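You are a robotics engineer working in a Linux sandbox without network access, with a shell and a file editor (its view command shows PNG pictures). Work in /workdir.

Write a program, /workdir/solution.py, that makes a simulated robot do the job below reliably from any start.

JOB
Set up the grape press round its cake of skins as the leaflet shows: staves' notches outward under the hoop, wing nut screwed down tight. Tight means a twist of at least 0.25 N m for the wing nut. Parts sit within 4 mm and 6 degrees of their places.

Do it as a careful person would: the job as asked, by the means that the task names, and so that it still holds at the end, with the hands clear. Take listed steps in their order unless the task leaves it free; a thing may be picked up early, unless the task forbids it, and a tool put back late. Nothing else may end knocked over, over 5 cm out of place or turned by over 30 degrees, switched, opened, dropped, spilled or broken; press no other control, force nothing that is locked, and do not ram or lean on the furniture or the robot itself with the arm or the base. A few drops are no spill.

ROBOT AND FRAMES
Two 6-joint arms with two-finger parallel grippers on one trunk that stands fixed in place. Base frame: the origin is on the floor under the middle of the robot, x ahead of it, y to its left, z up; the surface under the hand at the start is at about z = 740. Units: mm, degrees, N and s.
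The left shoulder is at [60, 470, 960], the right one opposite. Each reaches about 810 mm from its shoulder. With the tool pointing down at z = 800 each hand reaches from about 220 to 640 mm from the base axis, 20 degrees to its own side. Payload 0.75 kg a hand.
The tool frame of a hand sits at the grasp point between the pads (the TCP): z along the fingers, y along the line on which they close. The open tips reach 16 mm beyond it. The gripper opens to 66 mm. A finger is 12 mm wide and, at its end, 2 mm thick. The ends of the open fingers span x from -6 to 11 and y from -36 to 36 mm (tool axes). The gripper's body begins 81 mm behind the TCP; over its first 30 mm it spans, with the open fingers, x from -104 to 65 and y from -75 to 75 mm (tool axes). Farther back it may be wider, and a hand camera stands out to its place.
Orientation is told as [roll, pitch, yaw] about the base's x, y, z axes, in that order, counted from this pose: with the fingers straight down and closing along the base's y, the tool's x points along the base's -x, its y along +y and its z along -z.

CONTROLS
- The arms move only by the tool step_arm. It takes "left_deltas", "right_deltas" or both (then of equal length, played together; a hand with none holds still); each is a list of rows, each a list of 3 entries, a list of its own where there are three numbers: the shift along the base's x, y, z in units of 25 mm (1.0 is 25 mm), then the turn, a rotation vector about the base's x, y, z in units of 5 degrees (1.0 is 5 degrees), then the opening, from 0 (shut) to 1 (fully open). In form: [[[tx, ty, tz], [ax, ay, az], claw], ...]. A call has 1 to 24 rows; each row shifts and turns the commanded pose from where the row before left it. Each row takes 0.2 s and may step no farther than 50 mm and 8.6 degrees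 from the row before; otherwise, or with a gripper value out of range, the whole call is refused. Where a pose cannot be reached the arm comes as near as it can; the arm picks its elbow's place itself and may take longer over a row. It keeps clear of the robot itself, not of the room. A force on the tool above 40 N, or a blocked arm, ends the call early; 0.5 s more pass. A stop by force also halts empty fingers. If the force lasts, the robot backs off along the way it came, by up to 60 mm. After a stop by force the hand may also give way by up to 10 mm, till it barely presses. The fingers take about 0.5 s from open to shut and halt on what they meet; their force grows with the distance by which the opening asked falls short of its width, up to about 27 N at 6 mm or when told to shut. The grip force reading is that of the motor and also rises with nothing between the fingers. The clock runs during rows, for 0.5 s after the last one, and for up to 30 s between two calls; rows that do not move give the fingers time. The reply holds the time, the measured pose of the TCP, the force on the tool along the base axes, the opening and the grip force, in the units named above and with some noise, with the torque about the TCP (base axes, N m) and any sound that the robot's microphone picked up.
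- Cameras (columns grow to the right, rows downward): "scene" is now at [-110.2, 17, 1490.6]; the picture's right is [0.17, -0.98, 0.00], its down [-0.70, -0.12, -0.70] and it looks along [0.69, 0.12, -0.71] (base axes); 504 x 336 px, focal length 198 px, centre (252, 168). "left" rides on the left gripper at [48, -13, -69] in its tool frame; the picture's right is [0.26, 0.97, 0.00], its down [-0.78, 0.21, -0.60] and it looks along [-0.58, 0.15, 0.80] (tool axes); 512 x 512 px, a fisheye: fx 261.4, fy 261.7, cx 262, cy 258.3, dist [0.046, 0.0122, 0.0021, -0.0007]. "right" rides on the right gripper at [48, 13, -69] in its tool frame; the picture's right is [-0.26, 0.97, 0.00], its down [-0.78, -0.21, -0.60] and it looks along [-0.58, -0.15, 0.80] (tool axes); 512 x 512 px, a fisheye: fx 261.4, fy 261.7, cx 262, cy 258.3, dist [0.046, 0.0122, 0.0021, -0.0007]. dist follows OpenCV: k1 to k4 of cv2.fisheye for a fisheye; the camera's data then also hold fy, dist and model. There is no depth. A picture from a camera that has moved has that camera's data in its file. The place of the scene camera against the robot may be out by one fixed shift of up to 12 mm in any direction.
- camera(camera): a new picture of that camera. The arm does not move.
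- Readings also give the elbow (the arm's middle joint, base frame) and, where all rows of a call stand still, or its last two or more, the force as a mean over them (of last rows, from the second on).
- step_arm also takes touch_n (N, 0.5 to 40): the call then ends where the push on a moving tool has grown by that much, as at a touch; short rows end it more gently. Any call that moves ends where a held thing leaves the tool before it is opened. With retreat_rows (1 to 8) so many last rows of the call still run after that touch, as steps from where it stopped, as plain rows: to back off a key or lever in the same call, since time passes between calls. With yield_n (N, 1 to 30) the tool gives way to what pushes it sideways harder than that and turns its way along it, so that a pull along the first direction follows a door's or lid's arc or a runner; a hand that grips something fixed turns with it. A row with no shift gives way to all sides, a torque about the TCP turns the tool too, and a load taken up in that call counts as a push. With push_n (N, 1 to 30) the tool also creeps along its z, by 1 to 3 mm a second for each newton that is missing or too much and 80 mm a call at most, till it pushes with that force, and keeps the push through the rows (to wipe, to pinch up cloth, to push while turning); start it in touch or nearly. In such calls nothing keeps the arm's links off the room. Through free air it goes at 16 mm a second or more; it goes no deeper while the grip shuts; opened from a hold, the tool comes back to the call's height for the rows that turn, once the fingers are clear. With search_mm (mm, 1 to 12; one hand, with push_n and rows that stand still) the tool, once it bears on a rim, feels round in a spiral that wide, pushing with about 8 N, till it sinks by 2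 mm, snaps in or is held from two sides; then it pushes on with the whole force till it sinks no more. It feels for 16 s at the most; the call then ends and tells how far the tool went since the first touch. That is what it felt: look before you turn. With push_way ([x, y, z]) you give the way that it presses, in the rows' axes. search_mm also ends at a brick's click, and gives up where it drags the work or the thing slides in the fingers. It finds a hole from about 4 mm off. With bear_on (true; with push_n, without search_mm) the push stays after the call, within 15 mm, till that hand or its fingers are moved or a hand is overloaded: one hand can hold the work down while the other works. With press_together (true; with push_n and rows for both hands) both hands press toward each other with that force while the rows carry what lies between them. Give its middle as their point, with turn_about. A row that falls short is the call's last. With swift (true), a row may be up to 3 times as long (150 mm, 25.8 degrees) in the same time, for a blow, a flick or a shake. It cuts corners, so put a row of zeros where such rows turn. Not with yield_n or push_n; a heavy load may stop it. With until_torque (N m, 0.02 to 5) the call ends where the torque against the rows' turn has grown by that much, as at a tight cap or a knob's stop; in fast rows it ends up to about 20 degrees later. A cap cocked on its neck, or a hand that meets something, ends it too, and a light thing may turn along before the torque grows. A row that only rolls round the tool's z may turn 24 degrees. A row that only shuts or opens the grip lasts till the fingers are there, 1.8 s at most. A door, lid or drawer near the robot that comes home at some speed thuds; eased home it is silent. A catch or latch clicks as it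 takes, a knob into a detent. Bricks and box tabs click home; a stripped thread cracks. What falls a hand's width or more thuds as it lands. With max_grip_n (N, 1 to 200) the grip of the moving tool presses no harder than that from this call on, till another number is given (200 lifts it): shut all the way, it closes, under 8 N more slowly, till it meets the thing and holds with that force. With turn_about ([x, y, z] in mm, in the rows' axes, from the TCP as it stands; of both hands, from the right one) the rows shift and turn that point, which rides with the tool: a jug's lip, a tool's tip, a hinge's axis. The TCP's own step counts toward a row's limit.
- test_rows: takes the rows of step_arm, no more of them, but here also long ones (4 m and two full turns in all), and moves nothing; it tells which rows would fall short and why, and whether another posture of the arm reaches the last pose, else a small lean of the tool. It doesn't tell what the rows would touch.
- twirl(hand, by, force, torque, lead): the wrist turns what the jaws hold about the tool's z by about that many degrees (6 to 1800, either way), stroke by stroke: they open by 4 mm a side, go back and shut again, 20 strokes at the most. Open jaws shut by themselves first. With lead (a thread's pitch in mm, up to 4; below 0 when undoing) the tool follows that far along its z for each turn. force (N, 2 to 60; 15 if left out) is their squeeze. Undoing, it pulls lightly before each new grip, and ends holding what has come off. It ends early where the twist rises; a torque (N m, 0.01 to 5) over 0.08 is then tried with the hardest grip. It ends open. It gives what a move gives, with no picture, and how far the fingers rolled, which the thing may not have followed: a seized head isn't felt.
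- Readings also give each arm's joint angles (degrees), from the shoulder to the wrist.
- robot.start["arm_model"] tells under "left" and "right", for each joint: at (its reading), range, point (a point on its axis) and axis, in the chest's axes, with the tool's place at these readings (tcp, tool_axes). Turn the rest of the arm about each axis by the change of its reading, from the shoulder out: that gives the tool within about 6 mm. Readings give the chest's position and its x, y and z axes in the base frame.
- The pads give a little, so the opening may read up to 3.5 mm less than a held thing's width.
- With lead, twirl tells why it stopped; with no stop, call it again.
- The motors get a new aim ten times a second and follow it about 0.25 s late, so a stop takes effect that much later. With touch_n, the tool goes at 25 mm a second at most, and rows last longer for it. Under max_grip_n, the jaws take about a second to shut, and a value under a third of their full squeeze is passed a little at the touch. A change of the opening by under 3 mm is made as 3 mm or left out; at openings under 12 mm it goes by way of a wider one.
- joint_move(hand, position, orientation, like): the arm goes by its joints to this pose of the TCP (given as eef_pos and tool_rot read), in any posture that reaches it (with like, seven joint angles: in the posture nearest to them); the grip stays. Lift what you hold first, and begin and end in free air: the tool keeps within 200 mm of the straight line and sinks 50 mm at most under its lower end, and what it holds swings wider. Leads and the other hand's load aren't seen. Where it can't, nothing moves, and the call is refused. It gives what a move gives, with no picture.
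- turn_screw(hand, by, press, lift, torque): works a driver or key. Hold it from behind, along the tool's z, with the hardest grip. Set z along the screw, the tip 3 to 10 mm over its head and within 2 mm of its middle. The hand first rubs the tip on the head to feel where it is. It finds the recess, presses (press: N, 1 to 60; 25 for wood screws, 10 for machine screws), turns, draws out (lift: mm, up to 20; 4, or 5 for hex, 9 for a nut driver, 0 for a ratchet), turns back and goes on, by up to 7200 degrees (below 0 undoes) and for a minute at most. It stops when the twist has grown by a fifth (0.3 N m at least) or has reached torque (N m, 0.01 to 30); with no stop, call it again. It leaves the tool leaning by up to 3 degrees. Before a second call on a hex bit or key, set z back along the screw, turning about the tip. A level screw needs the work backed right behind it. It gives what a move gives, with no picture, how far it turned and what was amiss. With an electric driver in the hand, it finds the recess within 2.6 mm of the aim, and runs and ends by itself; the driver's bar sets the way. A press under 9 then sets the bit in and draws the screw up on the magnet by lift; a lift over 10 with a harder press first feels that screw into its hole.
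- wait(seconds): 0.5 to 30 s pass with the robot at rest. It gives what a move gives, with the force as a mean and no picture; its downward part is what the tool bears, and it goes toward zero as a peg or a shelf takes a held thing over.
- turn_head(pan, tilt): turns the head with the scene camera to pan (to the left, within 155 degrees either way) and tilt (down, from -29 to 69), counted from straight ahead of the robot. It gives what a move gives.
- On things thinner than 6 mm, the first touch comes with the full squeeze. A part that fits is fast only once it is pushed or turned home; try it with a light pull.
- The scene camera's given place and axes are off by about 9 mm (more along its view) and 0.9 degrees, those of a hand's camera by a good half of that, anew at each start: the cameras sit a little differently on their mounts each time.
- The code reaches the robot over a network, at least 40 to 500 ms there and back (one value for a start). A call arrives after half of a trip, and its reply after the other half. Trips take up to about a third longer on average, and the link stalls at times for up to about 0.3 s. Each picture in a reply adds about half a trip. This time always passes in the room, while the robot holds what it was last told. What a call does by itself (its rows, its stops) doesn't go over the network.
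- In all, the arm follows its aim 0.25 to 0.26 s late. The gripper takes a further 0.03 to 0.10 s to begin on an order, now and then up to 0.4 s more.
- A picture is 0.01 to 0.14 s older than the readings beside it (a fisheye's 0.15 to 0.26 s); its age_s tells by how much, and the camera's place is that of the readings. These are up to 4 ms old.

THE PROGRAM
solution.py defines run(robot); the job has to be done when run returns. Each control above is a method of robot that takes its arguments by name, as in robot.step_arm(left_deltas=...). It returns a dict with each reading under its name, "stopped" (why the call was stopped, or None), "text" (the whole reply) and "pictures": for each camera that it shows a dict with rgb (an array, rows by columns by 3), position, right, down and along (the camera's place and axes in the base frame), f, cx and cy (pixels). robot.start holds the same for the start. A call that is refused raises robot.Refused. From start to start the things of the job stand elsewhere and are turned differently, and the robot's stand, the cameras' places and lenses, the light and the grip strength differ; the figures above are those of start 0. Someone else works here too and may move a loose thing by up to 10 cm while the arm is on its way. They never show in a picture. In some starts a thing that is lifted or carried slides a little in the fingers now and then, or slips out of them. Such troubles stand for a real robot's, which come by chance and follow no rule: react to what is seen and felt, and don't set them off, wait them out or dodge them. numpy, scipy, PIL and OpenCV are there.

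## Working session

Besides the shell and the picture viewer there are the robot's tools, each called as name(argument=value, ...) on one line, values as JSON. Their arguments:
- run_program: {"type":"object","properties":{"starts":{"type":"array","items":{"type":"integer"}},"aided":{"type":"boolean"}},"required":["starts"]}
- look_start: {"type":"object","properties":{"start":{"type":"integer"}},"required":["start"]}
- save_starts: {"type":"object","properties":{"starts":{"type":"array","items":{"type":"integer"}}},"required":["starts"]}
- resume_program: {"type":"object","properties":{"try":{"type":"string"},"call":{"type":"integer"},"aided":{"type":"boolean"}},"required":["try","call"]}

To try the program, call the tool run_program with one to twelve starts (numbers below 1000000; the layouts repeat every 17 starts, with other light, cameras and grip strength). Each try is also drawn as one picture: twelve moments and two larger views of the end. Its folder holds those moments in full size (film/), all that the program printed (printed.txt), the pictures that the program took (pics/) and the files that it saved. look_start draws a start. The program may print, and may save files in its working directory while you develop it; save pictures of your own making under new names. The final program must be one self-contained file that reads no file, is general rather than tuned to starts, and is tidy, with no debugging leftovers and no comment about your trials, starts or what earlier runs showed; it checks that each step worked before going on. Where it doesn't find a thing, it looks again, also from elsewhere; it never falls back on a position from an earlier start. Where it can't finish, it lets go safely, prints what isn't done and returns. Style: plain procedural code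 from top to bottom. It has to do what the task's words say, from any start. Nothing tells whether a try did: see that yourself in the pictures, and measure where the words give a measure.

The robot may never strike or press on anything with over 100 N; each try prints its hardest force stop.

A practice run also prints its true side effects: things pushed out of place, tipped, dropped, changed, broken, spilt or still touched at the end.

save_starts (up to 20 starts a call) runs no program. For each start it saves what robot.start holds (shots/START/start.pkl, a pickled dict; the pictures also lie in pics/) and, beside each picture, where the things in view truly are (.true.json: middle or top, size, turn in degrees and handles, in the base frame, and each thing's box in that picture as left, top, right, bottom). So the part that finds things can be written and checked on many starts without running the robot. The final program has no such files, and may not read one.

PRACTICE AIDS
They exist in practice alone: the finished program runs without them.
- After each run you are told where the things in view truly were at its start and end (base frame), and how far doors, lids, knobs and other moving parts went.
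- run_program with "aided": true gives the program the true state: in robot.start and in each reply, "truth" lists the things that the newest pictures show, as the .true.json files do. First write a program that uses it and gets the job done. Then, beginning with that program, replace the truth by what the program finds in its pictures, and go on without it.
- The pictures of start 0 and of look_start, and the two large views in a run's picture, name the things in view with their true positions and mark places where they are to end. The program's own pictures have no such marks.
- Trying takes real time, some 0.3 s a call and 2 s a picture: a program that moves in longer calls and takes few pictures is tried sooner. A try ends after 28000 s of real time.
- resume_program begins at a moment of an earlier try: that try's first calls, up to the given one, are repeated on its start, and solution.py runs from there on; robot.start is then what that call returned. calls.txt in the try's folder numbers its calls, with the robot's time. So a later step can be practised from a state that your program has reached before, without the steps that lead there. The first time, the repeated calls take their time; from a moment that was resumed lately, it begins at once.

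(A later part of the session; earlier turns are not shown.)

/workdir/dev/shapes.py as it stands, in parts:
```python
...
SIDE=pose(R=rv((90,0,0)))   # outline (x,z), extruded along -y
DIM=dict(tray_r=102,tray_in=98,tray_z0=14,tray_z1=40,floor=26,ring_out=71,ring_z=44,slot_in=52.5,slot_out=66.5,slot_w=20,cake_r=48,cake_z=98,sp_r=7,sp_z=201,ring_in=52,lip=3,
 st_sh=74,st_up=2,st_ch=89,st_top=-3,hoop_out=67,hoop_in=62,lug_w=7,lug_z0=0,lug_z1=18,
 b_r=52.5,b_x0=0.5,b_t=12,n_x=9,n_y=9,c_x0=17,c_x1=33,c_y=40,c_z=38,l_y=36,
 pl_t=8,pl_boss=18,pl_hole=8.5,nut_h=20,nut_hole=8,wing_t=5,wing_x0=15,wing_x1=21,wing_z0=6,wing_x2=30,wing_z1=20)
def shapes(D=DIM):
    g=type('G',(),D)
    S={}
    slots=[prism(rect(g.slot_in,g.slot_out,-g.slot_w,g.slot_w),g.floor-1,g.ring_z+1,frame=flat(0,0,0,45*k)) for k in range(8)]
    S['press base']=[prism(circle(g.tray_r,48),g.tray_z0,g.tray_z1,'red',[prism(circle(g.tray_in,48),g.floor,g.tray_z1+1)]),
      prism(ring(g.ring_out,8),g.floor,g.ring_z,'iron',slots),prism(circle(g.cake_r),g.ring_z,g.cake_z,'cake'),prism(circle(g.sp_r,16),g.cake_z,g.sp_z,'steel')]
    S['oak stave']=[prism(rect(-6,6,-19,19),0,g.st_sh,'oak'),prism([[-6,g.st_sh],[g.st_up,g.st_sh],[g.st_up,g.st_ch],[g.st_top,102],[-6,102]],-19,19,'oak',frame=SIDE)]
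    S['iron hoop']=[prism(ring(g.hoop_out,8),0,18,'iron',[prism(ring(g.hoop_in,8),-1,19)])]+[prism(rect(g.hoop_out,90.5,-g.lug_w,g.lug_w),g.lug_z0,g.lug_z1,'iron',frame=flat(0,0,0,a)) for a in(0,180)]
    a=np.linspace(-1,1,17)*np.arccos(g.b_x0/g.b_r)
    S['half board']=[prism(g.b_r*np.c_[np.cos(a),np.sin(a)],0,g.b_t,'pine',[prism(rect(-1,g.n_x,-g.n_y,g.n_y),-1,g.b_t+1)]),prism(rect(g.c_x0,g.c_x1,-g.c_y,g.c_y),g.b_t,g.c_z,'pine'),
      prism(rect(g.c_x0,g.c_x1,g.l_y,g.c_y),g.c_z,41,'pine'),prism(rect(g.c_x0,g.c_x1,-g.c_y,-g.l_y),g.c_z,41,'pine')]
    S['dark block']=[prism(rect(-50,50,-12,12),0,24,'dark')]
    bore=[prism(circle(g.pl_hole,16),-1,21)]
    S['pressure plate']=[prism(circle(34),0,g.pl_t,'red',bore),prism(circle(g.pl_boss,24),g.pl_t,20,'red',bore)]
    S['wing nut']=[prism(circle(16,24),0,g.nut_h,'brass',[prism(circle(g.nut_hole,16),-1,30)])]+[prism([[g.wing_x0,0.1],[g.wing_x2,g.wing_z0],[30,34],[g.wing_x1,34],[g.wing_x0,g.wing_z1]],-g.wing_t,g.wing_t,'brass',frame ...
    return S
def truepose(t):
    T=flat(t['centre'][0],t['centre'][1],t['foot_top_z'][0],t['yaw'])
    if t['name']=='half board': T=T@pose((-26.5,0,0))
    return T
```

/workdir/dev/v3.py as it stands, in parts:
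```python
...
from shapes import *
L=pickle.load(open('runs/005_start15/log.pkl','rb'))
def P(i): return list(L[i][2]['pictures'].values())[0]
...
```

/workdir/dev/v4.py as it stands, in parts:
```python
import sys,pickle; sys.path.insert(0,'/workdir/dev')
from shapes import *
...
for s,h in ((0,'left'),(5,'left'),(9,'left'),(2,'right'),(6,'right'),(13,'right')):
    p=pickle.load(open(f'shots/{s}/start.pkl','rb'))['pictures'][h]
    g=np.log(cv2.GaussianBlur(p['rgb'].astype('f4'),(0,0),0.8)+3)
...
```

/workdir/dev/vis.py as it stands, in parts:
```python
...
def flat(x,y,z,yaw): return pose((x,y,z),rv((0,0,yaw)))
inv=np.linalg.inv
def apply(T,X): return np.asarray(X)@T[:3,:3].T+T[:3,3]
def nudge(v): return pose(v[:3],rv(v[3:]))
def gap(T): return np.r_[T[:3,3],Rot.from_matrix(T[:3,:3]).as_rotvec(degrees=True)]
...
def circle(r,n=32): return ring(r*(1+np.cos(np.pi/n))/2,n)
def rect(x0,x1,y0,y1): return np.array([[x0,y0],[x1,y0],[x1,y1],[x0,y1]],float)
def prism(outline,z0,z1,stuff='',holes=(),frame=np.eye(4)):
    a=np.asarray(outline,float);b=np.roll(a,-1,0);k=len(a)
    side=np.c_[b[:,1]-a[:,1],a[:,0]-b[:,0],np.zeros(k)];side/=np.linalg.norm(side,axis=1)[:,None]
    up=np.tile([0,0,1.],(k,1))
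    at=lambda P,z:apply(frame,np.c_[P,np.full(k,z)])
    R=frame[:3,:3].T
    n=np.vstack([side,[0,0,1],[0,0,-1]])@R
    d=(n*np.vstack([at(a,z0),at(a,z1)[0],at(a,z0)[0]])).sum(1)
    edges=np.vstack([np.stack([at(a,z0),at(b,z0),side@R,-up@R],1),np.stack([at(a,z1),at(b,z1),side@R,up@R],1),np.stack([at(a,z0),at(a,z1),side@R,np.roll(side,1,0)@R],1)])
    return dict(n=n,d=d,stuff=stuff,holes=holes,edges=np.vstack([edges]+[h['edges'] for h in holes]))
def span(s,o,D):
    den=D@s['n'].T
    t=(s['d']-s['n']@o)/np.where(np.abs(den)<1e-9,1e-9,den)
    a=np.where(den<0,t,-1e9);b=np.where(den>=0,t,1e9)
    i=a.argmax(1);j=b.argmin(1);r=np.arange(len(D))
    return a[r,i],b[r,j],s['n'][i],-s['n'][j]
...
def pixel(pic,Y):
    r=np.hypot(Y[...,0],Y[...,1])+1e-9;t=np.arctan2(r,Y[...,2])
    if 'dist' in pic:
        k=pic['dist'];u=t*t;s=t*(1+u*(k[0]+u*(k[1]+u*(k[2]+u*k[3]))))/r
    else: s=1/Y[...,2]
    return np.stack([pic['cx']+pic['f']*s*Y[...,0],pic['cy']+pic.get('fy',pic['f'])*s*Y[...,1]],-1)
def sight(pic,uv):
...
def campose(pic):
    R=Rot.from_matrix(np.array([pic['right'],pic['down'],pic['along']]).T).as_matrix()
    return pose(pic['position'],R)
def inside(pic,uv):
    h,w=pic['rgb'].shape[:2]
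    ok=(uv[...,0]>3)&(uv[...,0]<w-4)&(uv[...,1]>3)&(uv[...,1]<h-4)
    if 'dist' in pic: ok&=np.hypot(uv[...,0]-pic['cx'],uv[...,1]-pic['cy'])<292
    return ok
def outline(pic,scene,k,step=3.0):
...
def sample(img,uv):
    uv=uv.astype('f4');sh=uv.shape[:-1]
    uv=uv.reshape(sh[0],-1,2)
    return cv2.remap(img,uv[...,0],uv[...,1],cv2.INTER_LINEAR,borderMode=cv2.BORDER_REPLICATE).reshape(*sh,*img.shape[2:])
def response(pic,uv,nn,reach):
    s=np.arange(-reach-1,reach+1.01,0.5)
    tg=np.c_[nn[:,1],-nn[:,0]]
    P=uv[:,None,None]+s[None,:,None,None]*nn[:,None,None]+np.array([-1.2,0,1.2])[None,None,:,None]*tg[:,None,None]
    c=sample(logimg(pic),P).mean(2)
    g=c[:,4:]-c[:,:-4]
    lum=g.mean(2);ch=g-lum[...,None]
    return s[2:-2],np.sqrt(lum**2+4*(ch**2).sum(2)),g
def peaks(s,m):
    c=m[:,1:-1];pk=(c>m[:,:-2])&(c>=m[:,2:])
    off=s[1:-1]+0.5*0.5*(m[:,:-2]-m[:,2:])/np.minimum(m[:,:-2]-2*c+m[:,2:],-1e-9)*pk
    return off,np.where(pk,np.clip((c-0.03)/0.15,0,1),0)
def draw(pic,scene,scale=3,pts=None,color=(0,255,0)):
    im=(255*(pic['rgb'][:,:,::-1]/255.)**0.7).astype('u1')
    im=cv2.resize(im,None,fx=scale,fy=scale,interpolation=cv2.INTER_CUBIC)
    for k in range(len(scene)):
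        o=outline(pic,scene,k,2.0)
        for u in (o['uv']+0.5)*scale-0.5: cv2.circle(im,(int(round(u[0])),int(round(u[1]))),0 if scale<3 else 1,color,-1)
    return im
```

View /workdir/tmp/a.png

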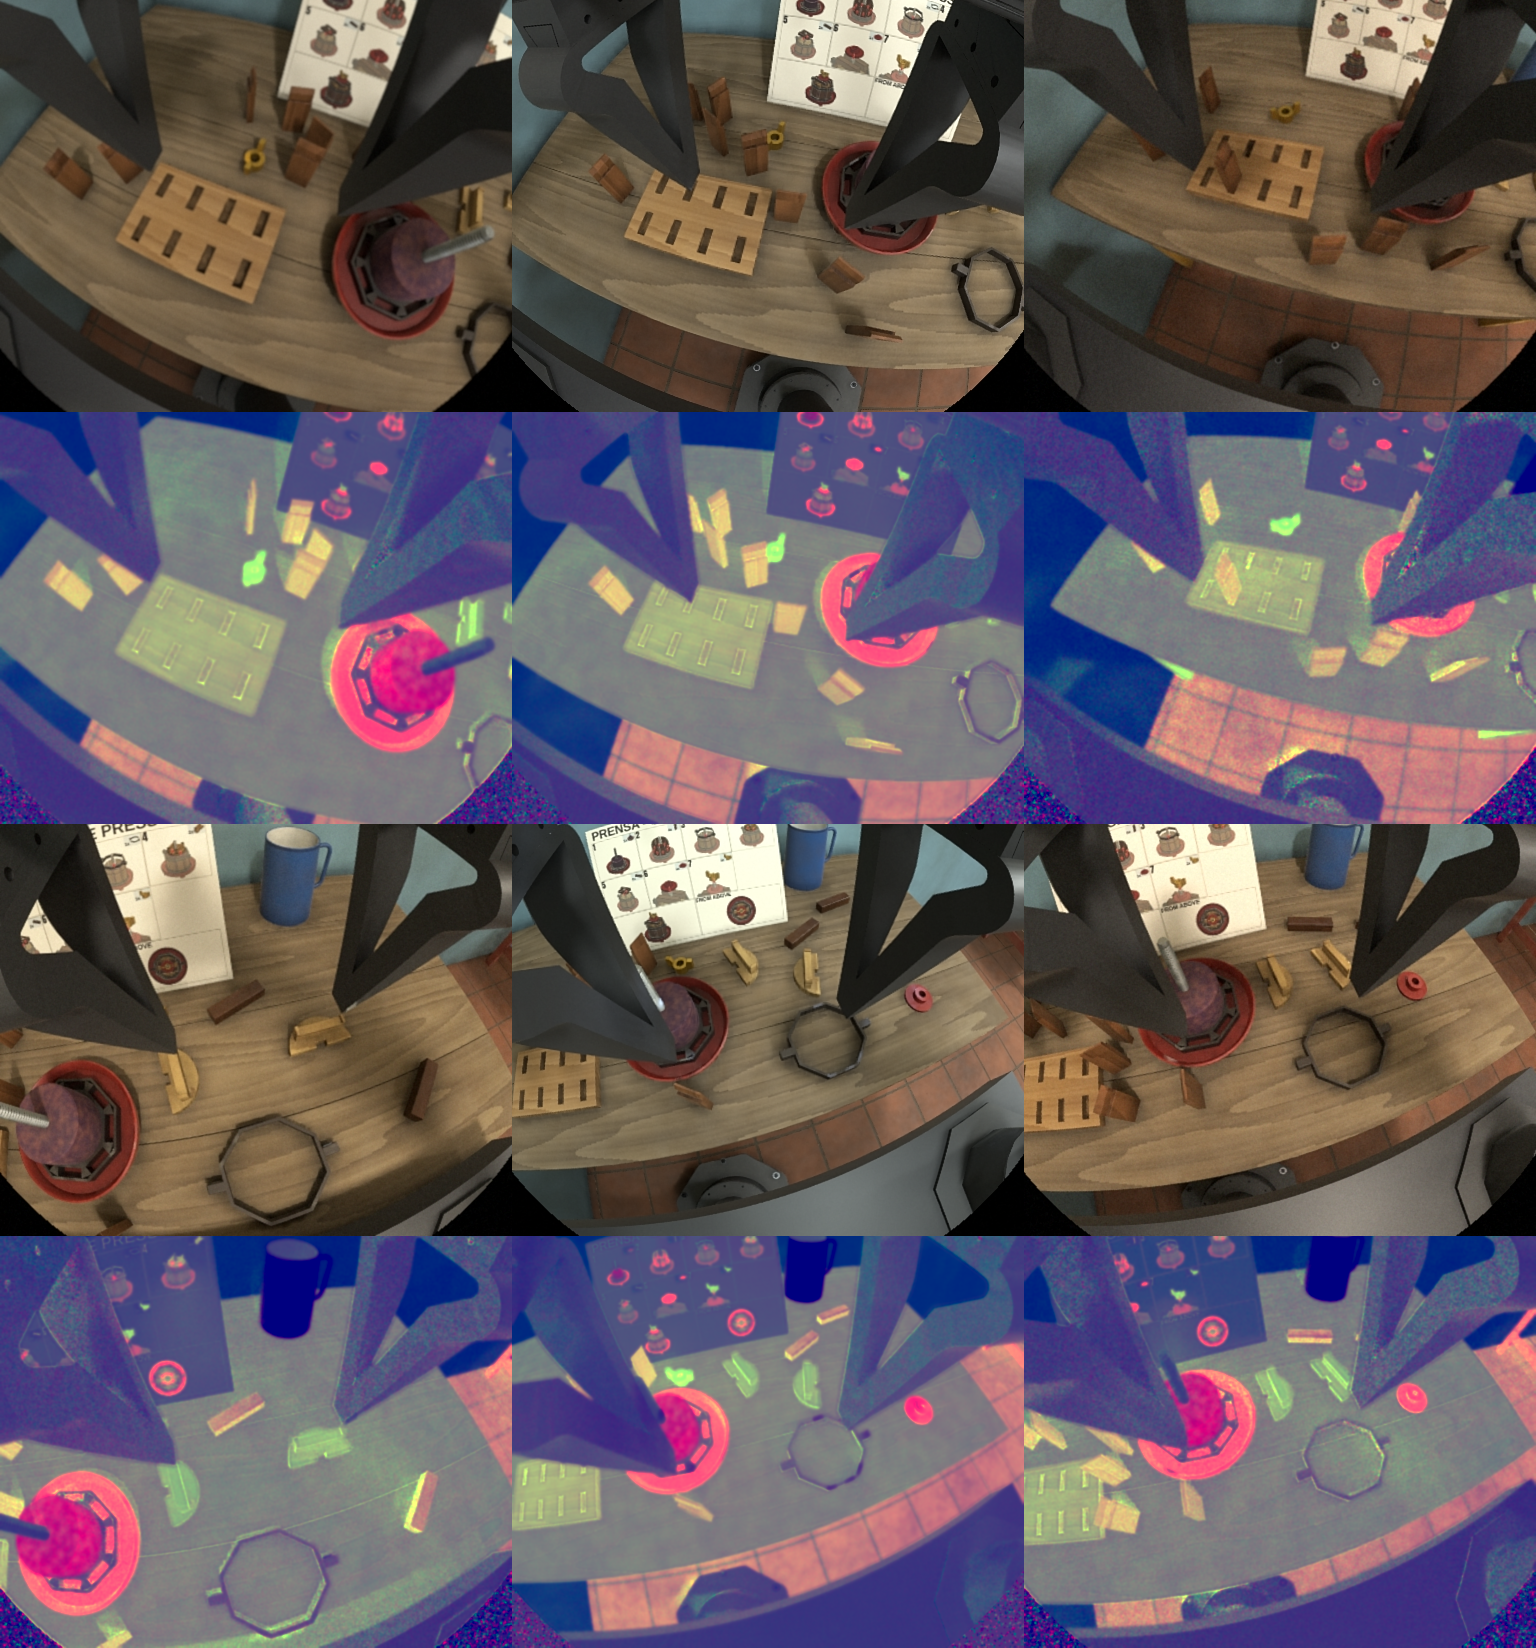

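```bash
cd /workdir; cat > dev/fit.py <<'E'
from shapes import *
# stuff: (red-green, green-blue, brightness) relative to the table, and their spreads
TINT={'oak':((0.26,0.2,-0.4),(0.09,0.16,0.6)),'dark':((0.22,0.0,-0.5),(0.1,0.2,0.5)),'pine':((0.03,0.24,0.1),(0.05,0.1,0.6)),'brass':((0.03,0.8,0),(0.1,0.3,0.8)),
 'red':((0.7,-0.2,-0.4),(0.3,0.15,0.7)),'cake':((0.25,-0.42,-0.5),(0.15,0.15,0.6)),'iron':((-0.05,-0.15,-0.9),(0.12,0.15,0.45)),'steel':((-0.15,-0.25,0.2),(0.1,0.12,0.8)),'rack':((0.1,0.17,0.2),(0.05,0.08,0.5))}
UV=np.stack(np.meshgrid(np.arange(512.),np.arange(512.)),-1)
def prepare(p,C=None):
    g=np.log(cv2.GaussianBlur(p['rgb'].astype('f4'),(0,0),0.8)+3)
    t=np.dstack([g[...,0]-g[...,1],g[...,1]-g[...,2],g.mean(2)])
    C=campose(p) if C is None else C
    h,w=g.shape[:2]
    D=sight(p,UV[:h:4,:w:4])@C[:3,:3].T
    X=C[:3,3]+D*((740-C[2,3])/D[...,2])[...,None]
    q=t[::4,::4]
    m=(X[...,0]>250)&(X[...,0]<700)&(abs(X[...,1])<550)&(D[...,2]<0)&(q[...,1]>0.17)&(q[...,1]<0.5)&(q[...,0]<0.33)&(q[...,2]>3.7)&inside(p,UV[:h:4,:w:4])
    p['white']=np.median(q[m],0) if m.sum()>50 else np.array([0.18,0.3,4.5])
    p['tint']=(t-p['white']).astype('f4');p['maps']={}
def member(p,s):
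    if s not in p['maps']:
        mu,sd=TINT[s];z=(((p['tint']-np.float32(mu))/np.float32(sd))**2).sum(2)
        p['maps'][s]=(1/(1+(z/3)**3)).astype('f4')
    return p['maps'][s]
def jac(pic,T,X):
    "pixel shift of object points X per unit twist of the object in its own frame"
    Y=apply(T,X);uv=pixel(pic,Y)
    A=np.stack([(pixel(pic,Y+0.01*T[:3,i])-uv)/0.01 for i in range(3)],-1)
    return np.concatenate([A,np.cross(X[:,None],A)*np.pi/180],-1)
def gather(pic,shp,poses,x,which,step):
    Ts=poses(x);scene=list(zip(shp,Ts))
    Tp=[poses(x+1e-3*e) for e in np.eye(len(x))]
    out=[]
    for k in which:
        o=outline(pic,scene,k,step)
        G=np.array([gap(inv(Ts[k])@t[k]) for t in Tp]).T/1e-3
        o['J']=jac(pic,Ts[k],o['X'])@G;o['k']=np.full(len(o['X']),k)
        out.append(o)
    return {n:np.concatenate([o[n] for o in out]) for n in out[0]}
rng=np.random.default_rng(0)
def coarse(pic,shp,poses,x,cov,which,rounds=5,n=1500,blur=(5,3,2,1.2,1)):
    x0=x.copy();W=inv(cov);S=cov.copy()
    for it in range(rounds):
        o=gather(pic,shp,poses,x,which,8)
        dx=rng.multivariate_normal(np.zeros(len(x)),S,n);dx[0]=0
        sc=np.zeros(n)
        for s in TINT:
            sg=(o['a']==s).astype(float)-(o['b']==s)
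            w=sg!=0
            if not w.any():continue
            m=cv2.GaussianBlur(member(pic,s),(0,0),blur[it])
            uv=o['uv'][w]+np.einsum('pij,nj->npi',o['J'][w],dx)
            off=o['nn'][w]*sg[w,None]*(1.5+blur[it]*0.7)
            sc+=(sample(m,uv-off)-sample(m,uv+off)).sum(1)*(0.4 if s in('iron','steel') else 1)
        e=x+dx-x0;sc-=0.15*((e@W)*e).sum(1)
        top=np.argsort(-sc)[:n//40]
        x=x+dx[top].mean(0);S=np.cov(dx[top].T)*1.5+S*0.03
    return x
def measure(pic,o,reach):
    s,m,g=response(pic,o['uv'],o['nn'],reach)
    off,w=peaks(s,m)
    P=o['uv'][:,None]+s[None,1:-1,None]*o['nn'][:,None]
    for st in TINT:
        for mine,other,sg in((o['a'],o['b'],-1),(o['b'],o['a'],1)):
            k=mine==st
            if k.any():
                mm=member(pic,st)
                a=sample(mm,P[k]+sg*2*o['nn'][k,None])
                b=sample(mm,P[k]-sg*2.5*o['nn'][k,None])
                w[k]*=(0.15+0.85*a)*np.where((other[k]==st)[:,None],1,1-0.7*b)
    return off,w
def assign(off,w,pred,sig):
    p=w*np.exp(-0.5*((off-pred[:,None])/sig)**2)
    t=p.sum(1);return (p*off).sum(1)/(t+1e-9),t/(t+0.12)
def refine(pic,shp,poses,x,x0,cov,which,sigs=((4,3,2),(2,1.4,1),(1,0.7,0.7))):
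    W=inv(cov)
    for ss in sigs:
        o=gather(pic,shp,poses,x,which,3)
        if len(o['uv'])<5: return x,W,o
        off,w=measure(pic,o,int(2.5*ss[0])+1)
        J=(o['nn'][:,:,None]*o['J']).sum(1);d=np.zeros(len(x))
        for sig in ss:
            for _ in range(3):
                r,c=assign(off,w,J@d,sig)
                H=J.T@(J*c[:,None])/max(sig,1)**2
                d=np.linalg.solve(H+W,J.T@(c*r)/max(sig,1)**2-W@(x-x0))
        x=x+d;o['c']=c;o['r']=r-J@d
    return x,H,o
def cropdraw(p,scene,k,n=400,margin=1.25,dots=True):
    o=outline(p,scene,k,2.0);lo,hi=o['uv'].min(0),o['uv'].max(0);c=(lo+hi)/2;h=(hi-lo).max()/2*margin+4
    s=n/(2*h);M=np.array([[s,0,n/2-s*c[0]],[0,s,n/2-s*c[1]]])
    im=cv2.warpAffine((255*(p['rgb'][:,:,::-1]/255.)**0.6).astype('u1'),M,(n,n),flags=cv2.INTER_CUBIC)
    if dots:
        for u in o['uv']@M[:,:2].T+M[:,2]: cv2.circle(im,(int(round(u[0])),int(round(u[1]))),1 if n>450 else 0,(0,255,0),-1)
    return im[::-1,::-1].copy()
def sheet(name,ims,c):
    ims=list(ims)
    while len(ims)%c: ims.append(ims[0]*0)
    cv2.imwrite(name,np.vstack([np.hstack(ims[i:i+c]) for i in range(0,len(ims),c)]))
E
cat > dev/camfit.py <<'E'
import os; os.environ['OPENBLAS_NUM_THREADS']='1'
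import sys,pickle,time; sys.path.insert(0,'/workdir/dev')
from fit import *
np.set_printoptions(precision=1,suppress=True,linewidth=170)
def camfit(p,truth,S,C0=None,sd=(6,6,6,3,3,3)):
    C0=campose(p) if C0 is None else C0
    prepare(p,C0)
    Ts=[truepose(t) for t in truth];shp=[S[t['name']] for t in truth]
    uv=pixel(p,apply(inv(C0),np.array([t['centre'] for t in truth])))
    keep=[k for k in range(len(Ts)) if np.hypot(*(uv[k]-256))<340 and truth[k]['tilt']==0]
    Ts=[Ts[k] for k in keep];shp=[shp[k] for k in keep]
    def poses(x):
        C=inv(C0@nudge(x));return [C@T for T in Ts]
    cov=np.diag(sd)**2.
    which=range(len(Ts));best=None
    for tr in range(2):
        x=coarse(p,shp,poses,np.zeros(6),cov,which)
        x,H,o=refine(p,shp,poses,x,np.zeros(6),cov*9,which)
        if best is None or o['c'].sum()>best[2]['c'].sum(): best=x,H,o
    x,H,o=best
    return C0@nudge(x),x,o,H
if __name__=='__main__':
    run=sys.argv[1]
    L=pickle.load(open(run+'/log.pkl','rb'));S=shapes(pickle.load(open('dev/dim.pkl','rb')) if os.path.exists('dev/dim.pkl') else DIM)
    res={};ims=[]
    for i,(n,k,r) in enumerate(L):
        if n!='camera' or k['camera']=='scene':continue
        p=r['pictures'][k['camera']];t=time.time()
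        try: C,x,o,H=camfit(p,L[0][2]['truth'],S)
        except Exception as e: print(i,e);continue
        print(i,k['camera'],x,len(o['c']),o['c'].mean().round(2),round(time.time()-t,1))
        res[i]=(C,o['c'].mean(),len(o['c']),H)
        im=cv2.resize(draw(p,[(S[t['name']],inv(C)@truepose(t)) for t in L[0][2]['truth']],1)[::-1,::-1],(384,384),interpolation=cv2.INTER_AREA);cv2.putText(im,str(i),(3,20),0,0.7,(0,255,255),2);ims.append(im)
    pickle.dump(res,open(run+'/cams.pkl','wb'));sheet('tmp/a.png',ims,5)
E
time python3 dev/camfit.py runs/005_start15
```

```text
4 list index out of range
6 list index out of range
9 right [ 4.9 -7.9 -1.5 -4.4  0.8 -5.4] 873 0.54 0.3
11 right [ 9.6 -8.2 -7.4 -2.8  6.  -4.1] 746 0.5 0.3
13 right [ 2.9  2.5  0.5  2.9 -0.8 -5.9] 1823 0.46 1.5
16 right [ -4.  -11.2  -3.7  -3.3   6.3  -1. ] 1001 0.46 0.5
19 right [ 3.2 -8.2  2.5 -5.1  1.4 -4.5] 1403 0.42 1.0
21 right [ 9.1 -6.4 -4.2 -3.1  6.3 -2.1] 1365 0.54 1.1
23 right [-1.6 -9.6 -1.8 -1.6  6.9 -0.6] 1029 0.53 0.5
26 right [ 1.2 -1.4  2.   1.3 -1.1 -6.5] 1833 0.53 1.4
29 right [ 3.6 -6.3 -2.8 -2.4  0.3 -6.9] 630 0.43 0.4
31 right [ 5.  -7.1 -7.2 -0.1  2.9 -6.7] 712 0.51 0.4
33 right [ 1.6  0.7 -2.3  3.4  1.4 -5.9] 1554 0.54 1.4
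36 right [11.7 -6.5 -2.  -3.1 -2.3 -7. ] 500 0.64 0.2
38 right [14.7 -9.4 -6.8 -3.2  3.1 -6.4] 460 0.58 0.2
40 right [ 2.2  3.4 -0.6  4.1 -0.1 -5.3] 1611 0.5 1.5
45 right [ 7.4 -1.8  3.1 -1.7 -1.2 -5.9] 2151 0.37 1.5
47 right [10.1 -5.5  0.6 -1.   3.5 -5.6] 1540 0.4 1.2
51 left [ 5.3  6.9 -4.   3.6  0.8  1.2] 607 0.51 0.3
53 left [ 8.4  2.9 -6.5  2.9 -2.1 -1. ] 1285 0.31 1.3
55 left [ 6.2 -4.6 -7.3 -0.7 -2.8 -1.5] 1437 0.46 1.4
58 left [-1.4  5.8 -1.2  1.1  2.9  2.8] 590 0.64 0.3
61 left [ 0.2  6.2 -2.3  1.1  2.5  2.7] 675 0.53 0.3
63 left [ 2.2  9.  -4.5  4.2  1.5  2. ] 512 0.46 0.2
65 left [ 9.  -1.4 -7.2  1.2 -3.1 -1.4] 1325 0.36 1.2
67 left [ 7.2  8.2 -2.6  3.2  1.5  1.9] 1032 0.47 0.8
real	0m23.511s
user	0m23.409s
sys	0m0.467s
```

```bash
cd /workdir; cat > dev/bundle.py <<'E'
import os; os.environ['OPENBLAS_NUM_THREADS']='1'
import sys,pickle,time; sys.path.insert(0,'/workdir/dev')
from fit import *
import scipy.sparse as sp
np.set_printoptions(precision=1,suppress=True,linewidth=170)
D=dict(DIM)
if os.path.exists('dev/dim.pkl'): D.update({k:v for k,v in pickle.load(open('dev/dim.pkl','rb')).items() if k in DIM})
runs=[a for a in sys.argv[1:] if a.startswith('runs')]
for a in sys.argv[1:]:
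    if '=' in a: k,v=a.split('=');D[k]=float(v)
sig=[float(a) for a in sys.argv[1:] if a[0].isdigit()]
names=[k for k in D if k not in('sp_z',)]
pics=[];objs=[]
for run in runs:
    L=pickle.load(open(run+'/log.pkl','rb'));cams=pickle.load(open(run+'/cams.pkl','rb'))
    tr=[t for t in L[0][2]['truth'] if t['tilt']==0];ids=list(range(len(objs),len(objs)+len(tr)))
    objs+=[[t['name'],truepose(t),np.zeros(3)] for t in tr]
    for i,c in cams.items():
        if c[1]<0.3:continue
        p=list(L[i][2]['pictures'].values())[0];prepare(p,c[0]);pics.append([p,c[0],ids,run,i])
    del L
nd=len(names);no=len(objs);N=nd+3*no+6*len(pics)
OT=lambda o:o[1]@flat(o[2][0],o[2][1],0,o[2][2])
for s in sig:
    S=shapes(D);E0={n:np.vstack([a['edges'] for a in S[n]]) for n in S};dE={n:[] for n in S}
    for j,k in enumerate(names):
        S1=shapes({**D,k:D[k]+0.01})
        for n in S:
            d=(np.vstack([a['edges'] for a in S1[n]])-E0[n])[:,:2]/0.01
            if abs(d).max()>1e-6:dE[n].append((j,d))
    blocks=[]
    for pi,(p,C,ids,_,_) in enumerate(pics):
        Ci=inv(C);sc=[(S[objs[j][0]],Ci@OT(objs[j])) for j in ids]
        for k,j in enumerate(ids):
            Y=sc[k][1][:3,3]
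            if np.linalg.norm(Y)>420 or np.hypot(*(pixel(p,Y)-256))>330:continue
            o=outline(p,sc,k,3)
            if len(o['uv'])<8:continue
            off,w=measure(p,o,int(2.5*s)+1)
            Jo=(o['nn'][:,:,None]*jac(p,sc[k][1],o['X'])).sum(1)
            Jc=-(o['nn'][:,:,None]*jac(p,np.eye(4),apply(sc[k][1],o['X']))).sum(1)
            cols=[jj for jj,_ in dE[objs[j][0]]]
            Jd=[((d[o['e'],0]*(1-o['fr'][:,None])+d[o['e'],1]*o['fr'][:,None])*Jo[:,:3]).sum(1) for _,d in dE[objs[j][0]]]
            J=np.column_stack(Jd+[Jo[:,[0,1,5]],Jc]);cols=np.array(cols+list(range(nd+3*j,nd+3*j+3))+list(range(nd+3*no+6*pi,nd+3*no+6*pi+6)))
            blocks.append((off,w,J,cols))
    d=np.zeros(N);Wp=np.r_[np.full(nd,0.3),np.full(3*no,10),np.full(6*len(pics),0.01)];x0=np.r_[np.zeros(nd),np.concatenate([o[2] for o in objs]),np.zeros(6*len(pics))]
    for it in range(10):
        H=np.diag(Wp);b=-Wp*x0;cs=[]
        for off,w,J,cols in blocks:
            r,c=assign(off,w,J@d[cols],s*(1 if it<5 else 0.7));H[np.ix_(cols,cols)]+=J.T@(J*c[:,None]);b[cols]+=J.T@(c*r);cs.append(c)
        d=np.linalg.solve(H,b)
    for j,k in enumerate(names):D[k]+=d[j]
    for j,o in enumerate(objs):o[2]+=d[nd+3*j:nd+3*j+3]
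    for pi,p in enumerate(pics):p[1]=p[1]@nudge(d[nd+3*no+6*pi:][:6]);p[5:]=[H[nd+3*no+6*pi:,nd+3*no+6*pi:][:6,:6]]
    print(s,np.concatenate(cs).mean())
sd=np.sqrt(np.diag(inv(H)))
print(' '.join(f'{k}={D[k]:.1f}({sd[j]:.1f})' for j,k in enumerate(names)))
pickle.dump(D,open('dev/dim.pkl','wb'))
for run in runs:
    cams=pickle.load(open(run+'/cams.pkl','rb'))
    for p in pics:
        if p[3]==run:cams[p[4]]=(p[1],)+cams[p[4]][1:3]+(p[5],)
    pickle.dump(cams,open(run+'/cams.pkl','wb'))
    pickle.dump([(objs[j][0],OT(objs[j])) for j in [p for p in pics if p[3]==run][0][2]],open(run+'/objs.pkl','wb'))
E
cat > dev/show.py <<'E'
import sys,pickle; sys.path.insert(0,'/workdir/dev')
from fit import *
run=sys.argv[1];n=int(sys.argv[2])
L=pickle.load(open(run+'/log.pkl','rb'));cams=pickle.load(open(run+'/cams.pkl','rb'));objs=pickle.load(open(run+'/objs.pkl','rb'))
S=shapes({**DIM,**pickle.load(open('dev/dim.pkl','rb'))});ims=[]
for a in sys.argv[3:]:
    i,k=map(int,a.split(':'));p=list(L[i][2]['pictures'].values())[0]
    ims.append(cropdraw(p,[(S[nm],inv(cams[i][0])@T) for nm,T in objs],k,n,1.1))
sheet('tmp/a.png',ims,1500//n)
E
time python3 dev/bundle.py runs/005_start15 4 3 2 2 1.3 1 1; python3 dev/show.py runs/005_start15 500 45:0 47:0 13:0 9:12 16:12 29:14 65:8 65:15 19:9
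```

```text
4.0 0.7098468197202565Traceback (most recent call last):
  File "/workdir/dev/bundle.py", line 32, in <module>
    for pi,(p,C,ids,_,_) in enumerate(pics):
           ^^^^^^^^^^^^^
ValueError: too many values to unpack (expected 5)

real	0m3.389s
user	0m3.049s
sys	0m0.332s
Traceback (most recent call last):
  File "/workdir/dev/show.py", line 4, in <module>
    L=pickle.load(open(run+'/log.pkl','rb'));cams=pickle.load(open(run+'/cams.pkl','rb'));objs=pickle.load(open(run+'/objs.pkl','rb'))
                                                                                                           ~~~~^^^^^^^^^^^^^^^^^^^^^^
FileNotFoundError: [Errno 2] No such file or directory: 'runs/005_start15/objs.pkl'
```

View /workdir/tmp/a.png

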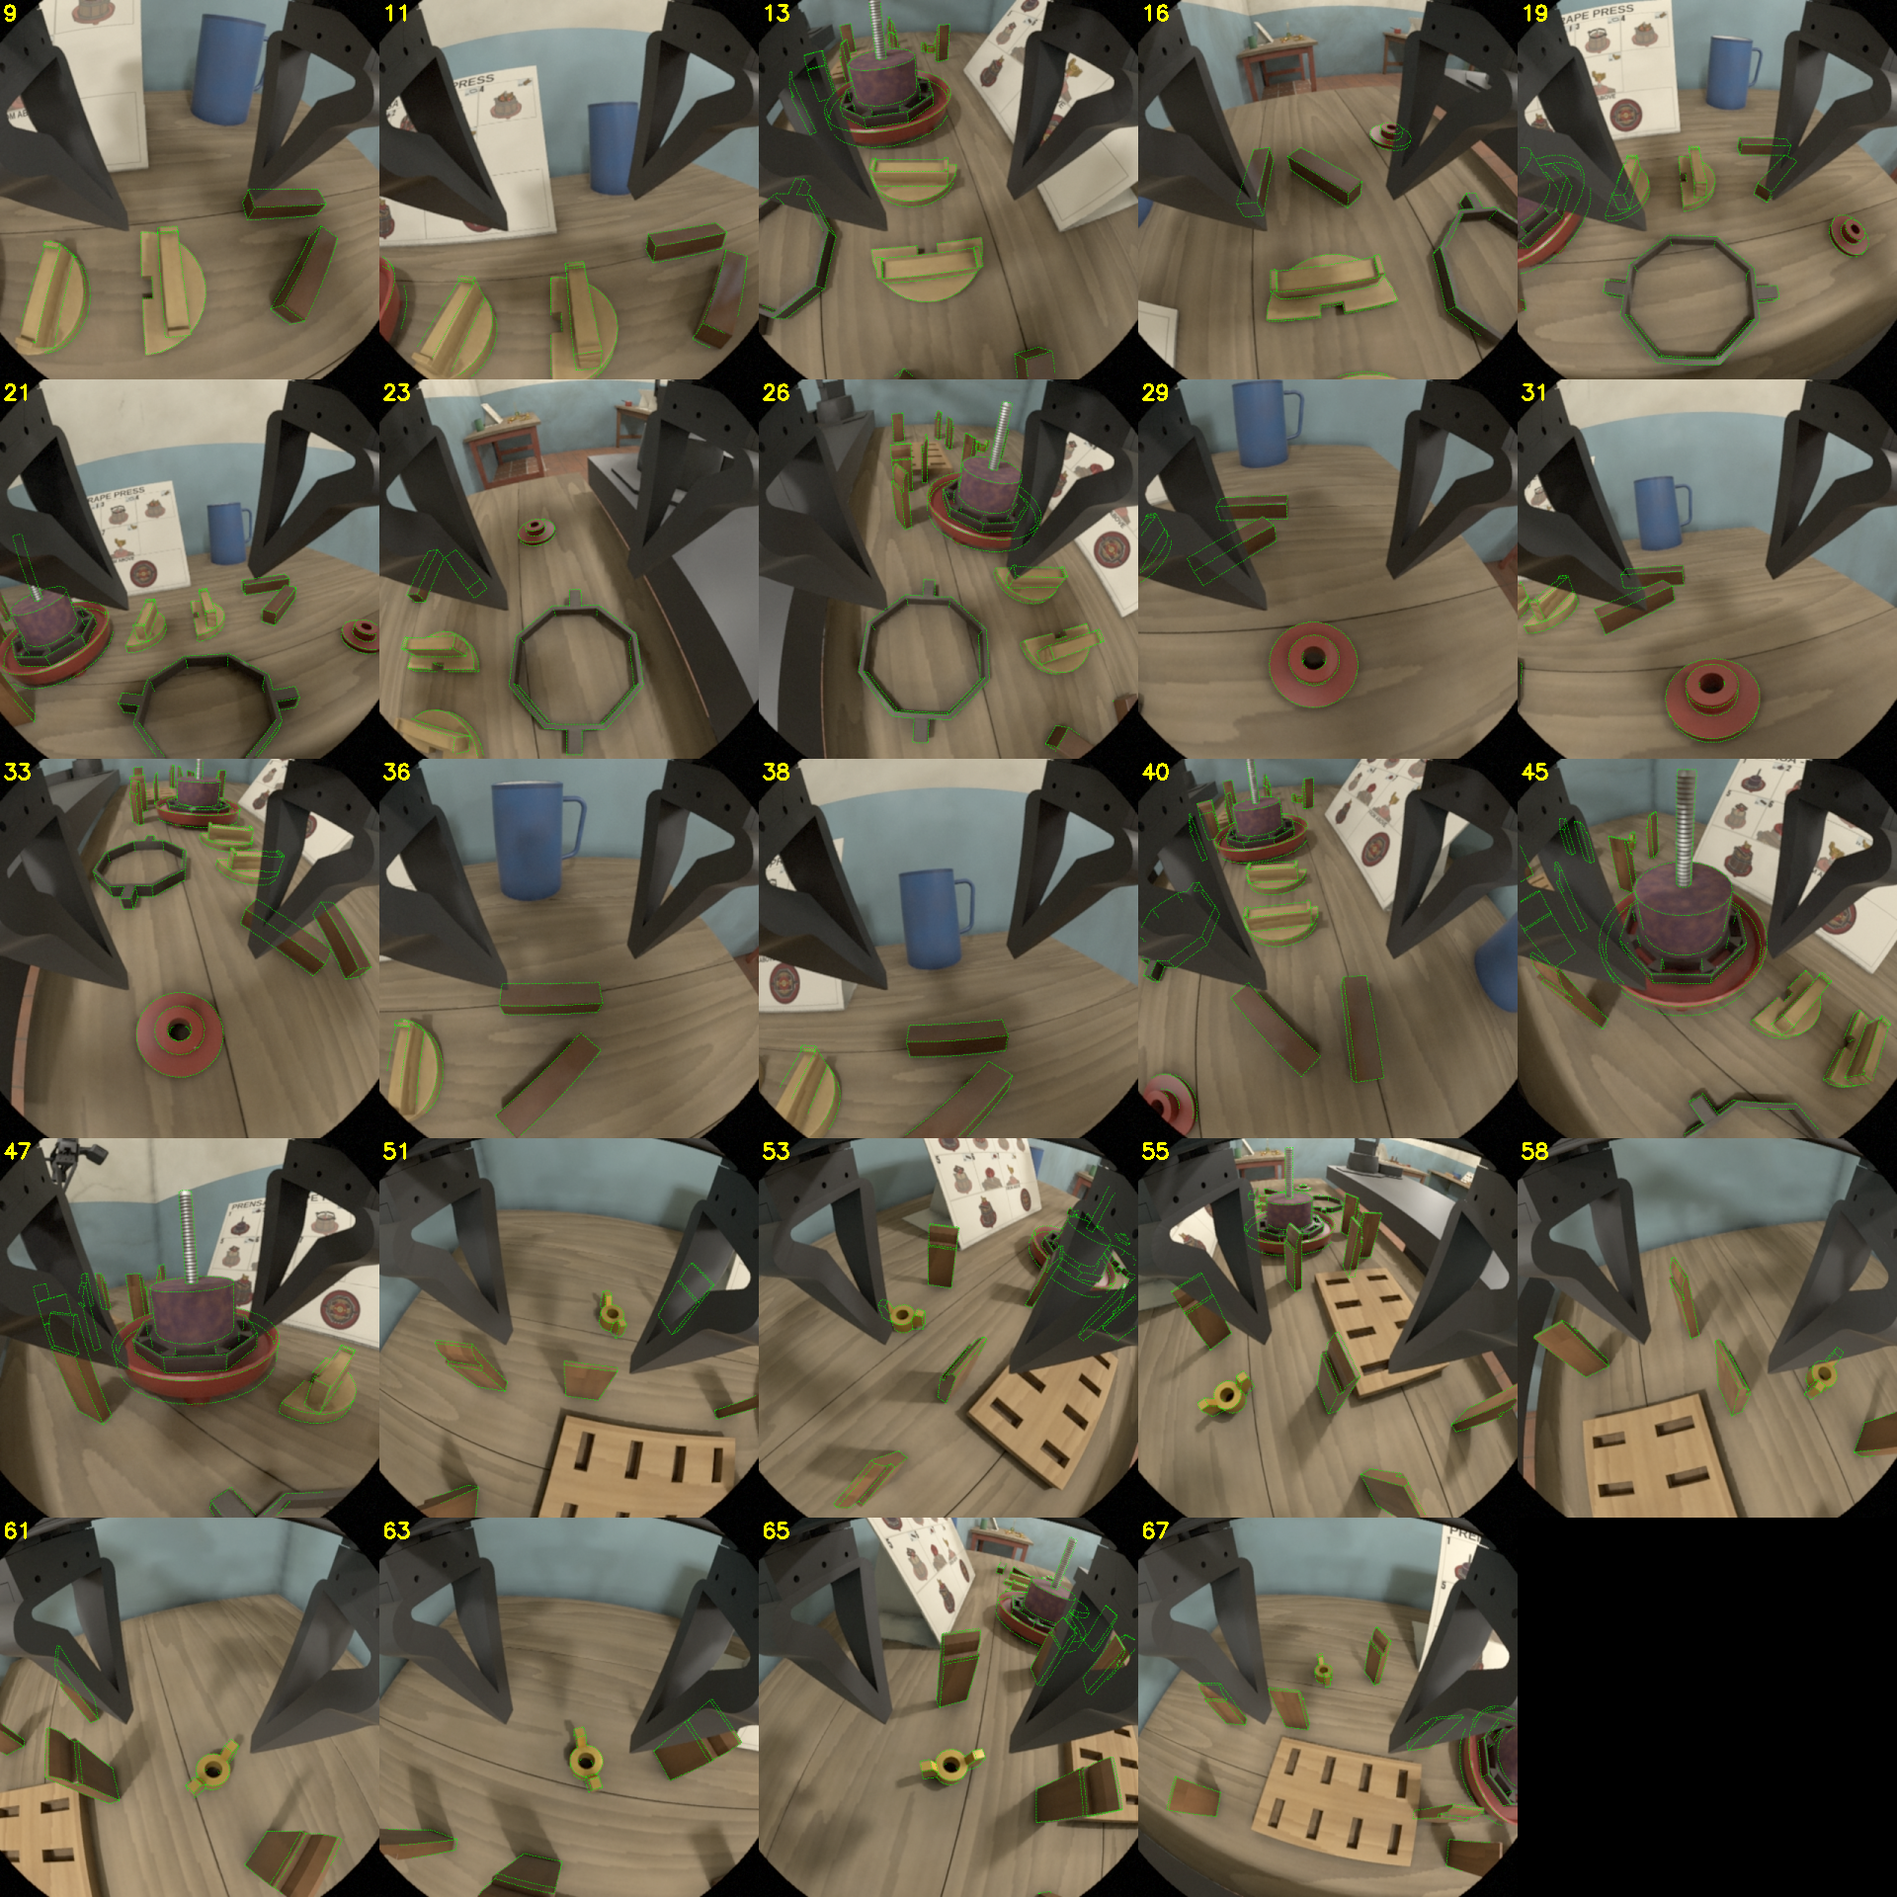

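```bash
cd /workdir; python3 - <<'E'
import re
s=open('dev/vis.py').read()
a=s.index('def prism');b=s.index('def span')
s=s[:a]+'''def prism(outline,z0,z1,stuff='',holes=(),frame=np.eye(4),top=None):
    lo=apply(frame,np.c_[outline,np.full(len(outline),z0)]);hi=apply(frame,np.c_[outline if top is None else top,np.full(len(outline),z1)])
    lo2,hi2=np.roll(lo,-1,0),np.roll(hi,-1,0)
    side=np.cross(lo2-lo,hi-lo);side/=np.linalg.norm(side,axis=1)[:,None]
    up=np.tile(frame[:3,2],(len(lo),1))
    n=np.vstack([side,up[0],-up[0]])
    d=(n*np.vstack([lo,hi[0],lo[0]])).sum(1)
    edges=np.vstack([np.stack([lo,lo2,side,-up],1),np.stack([hi,hi2,side,up],1),np.stack([lo,hi,side,np.roll(side,1,0)],1)])
    return dict(n=n,d=d,stuff=stuff,holes=holes,edges=np.vstack([edges]+[h['edges'] for h in holes]))
'''+s[b:]
open('dev/vis.py','w').write(s)
s=open('dev/shapes.py').read()
s=s.replace("prism(circle(g.tray_r,48),g.tray_z0,g.tray_z1,'red',[prism(circle(g.tray_in,48),g.floor,g.tray_z1+1)])","prism(circle(g.tray_r0,48),g.tray_z0,g.tray_z1,'red',[prism(circle(g.tray_in0,48),g.floor,g.tray_z1+0.01,top=circle(g.tray_in,48))],top=circle(g.tray_r,48))").replace("tray_r=102,","tray_r=102,tray_r0=95,tray_in0=92,")
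open('dev/shapes.py','w').write(s)
s=open('dev/bundle.py').read()
s=s.replace("(p,C,ids,_,_)","(p,C,ids,*_)")
open('dev/bundle.py','w').write(s)
E
time python3 dev/bundle.py runs/005_start15 4 3 2 2 1.3 1 1 && python3 dev/show.py runs/005_start15 500 45:0 47:0 13:0 9:12 16:12 29:14 65:8 65:15 19:9
```

```text
4.0 0.7092678186894232
3.0 0.6896153784987502
2.0 0.6391439625014244
2.0 0.6417119480629027
1.3 0.5958364691054483
1.0 0.5615472697537099
1.0 0.561118742579888
tray_r=99.2(0.1) tray_r0=95.7(0.2) tray_in0=91.8(0.2) tray_in=99.2(0.1) tray_z0=14.8(0.2) tray_z1=41.9(0.1) floor=23.8(0.2) ring_out=68.0(0.1) ring_z=41.6(0.1) slot_in=54.7(0.2) slot_out=67.7(0.2) slot_w=19.2(0.2) cake_r=50.8(0.1) cake_z=98.3(0.1) sp_r=7.4(0.1) ring_in=52.0(1.8) lip=3.0(1.8) st_sh=78.4(0.1) st_up=6.0(0.0) st_ch=72.8(1.3) st_top=-4.7(1.8) hoop_out=67.4(0.0) hoop_in=62.6(0.1) lug_w=6.5(0.1) lug_z0=-5.1(0.4) lug_z1=17.0(0.2) b_r=52.5(0.1) b_x0=0.8(0.1) b_t=13.3(0.1) n_x=9.4(0.1) n_y=9.3(0.2) c_x0=18.9(0.1) c_x1=32.7(0.1) c_y=39.9(0.1) c_z=35.3(0.1) l_y=35.7(0.1) pl_t=6.2(0.1) pl_boss=17.0(0.0) pl_hole=8.1(0.1) nut_h=19.1(0.2) nut_hole=8.0(0.2) wing_t=4.1(0.1) wing_x0=13.4(0.6) wing_x1=19.9(0.1) wing_z0=11.7(0.7) wing_x2=29.3(0.3) wing_z1=16.0(1.6)
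real	0m12.008s
user	0m11.453s
sys	0m0.552s
```

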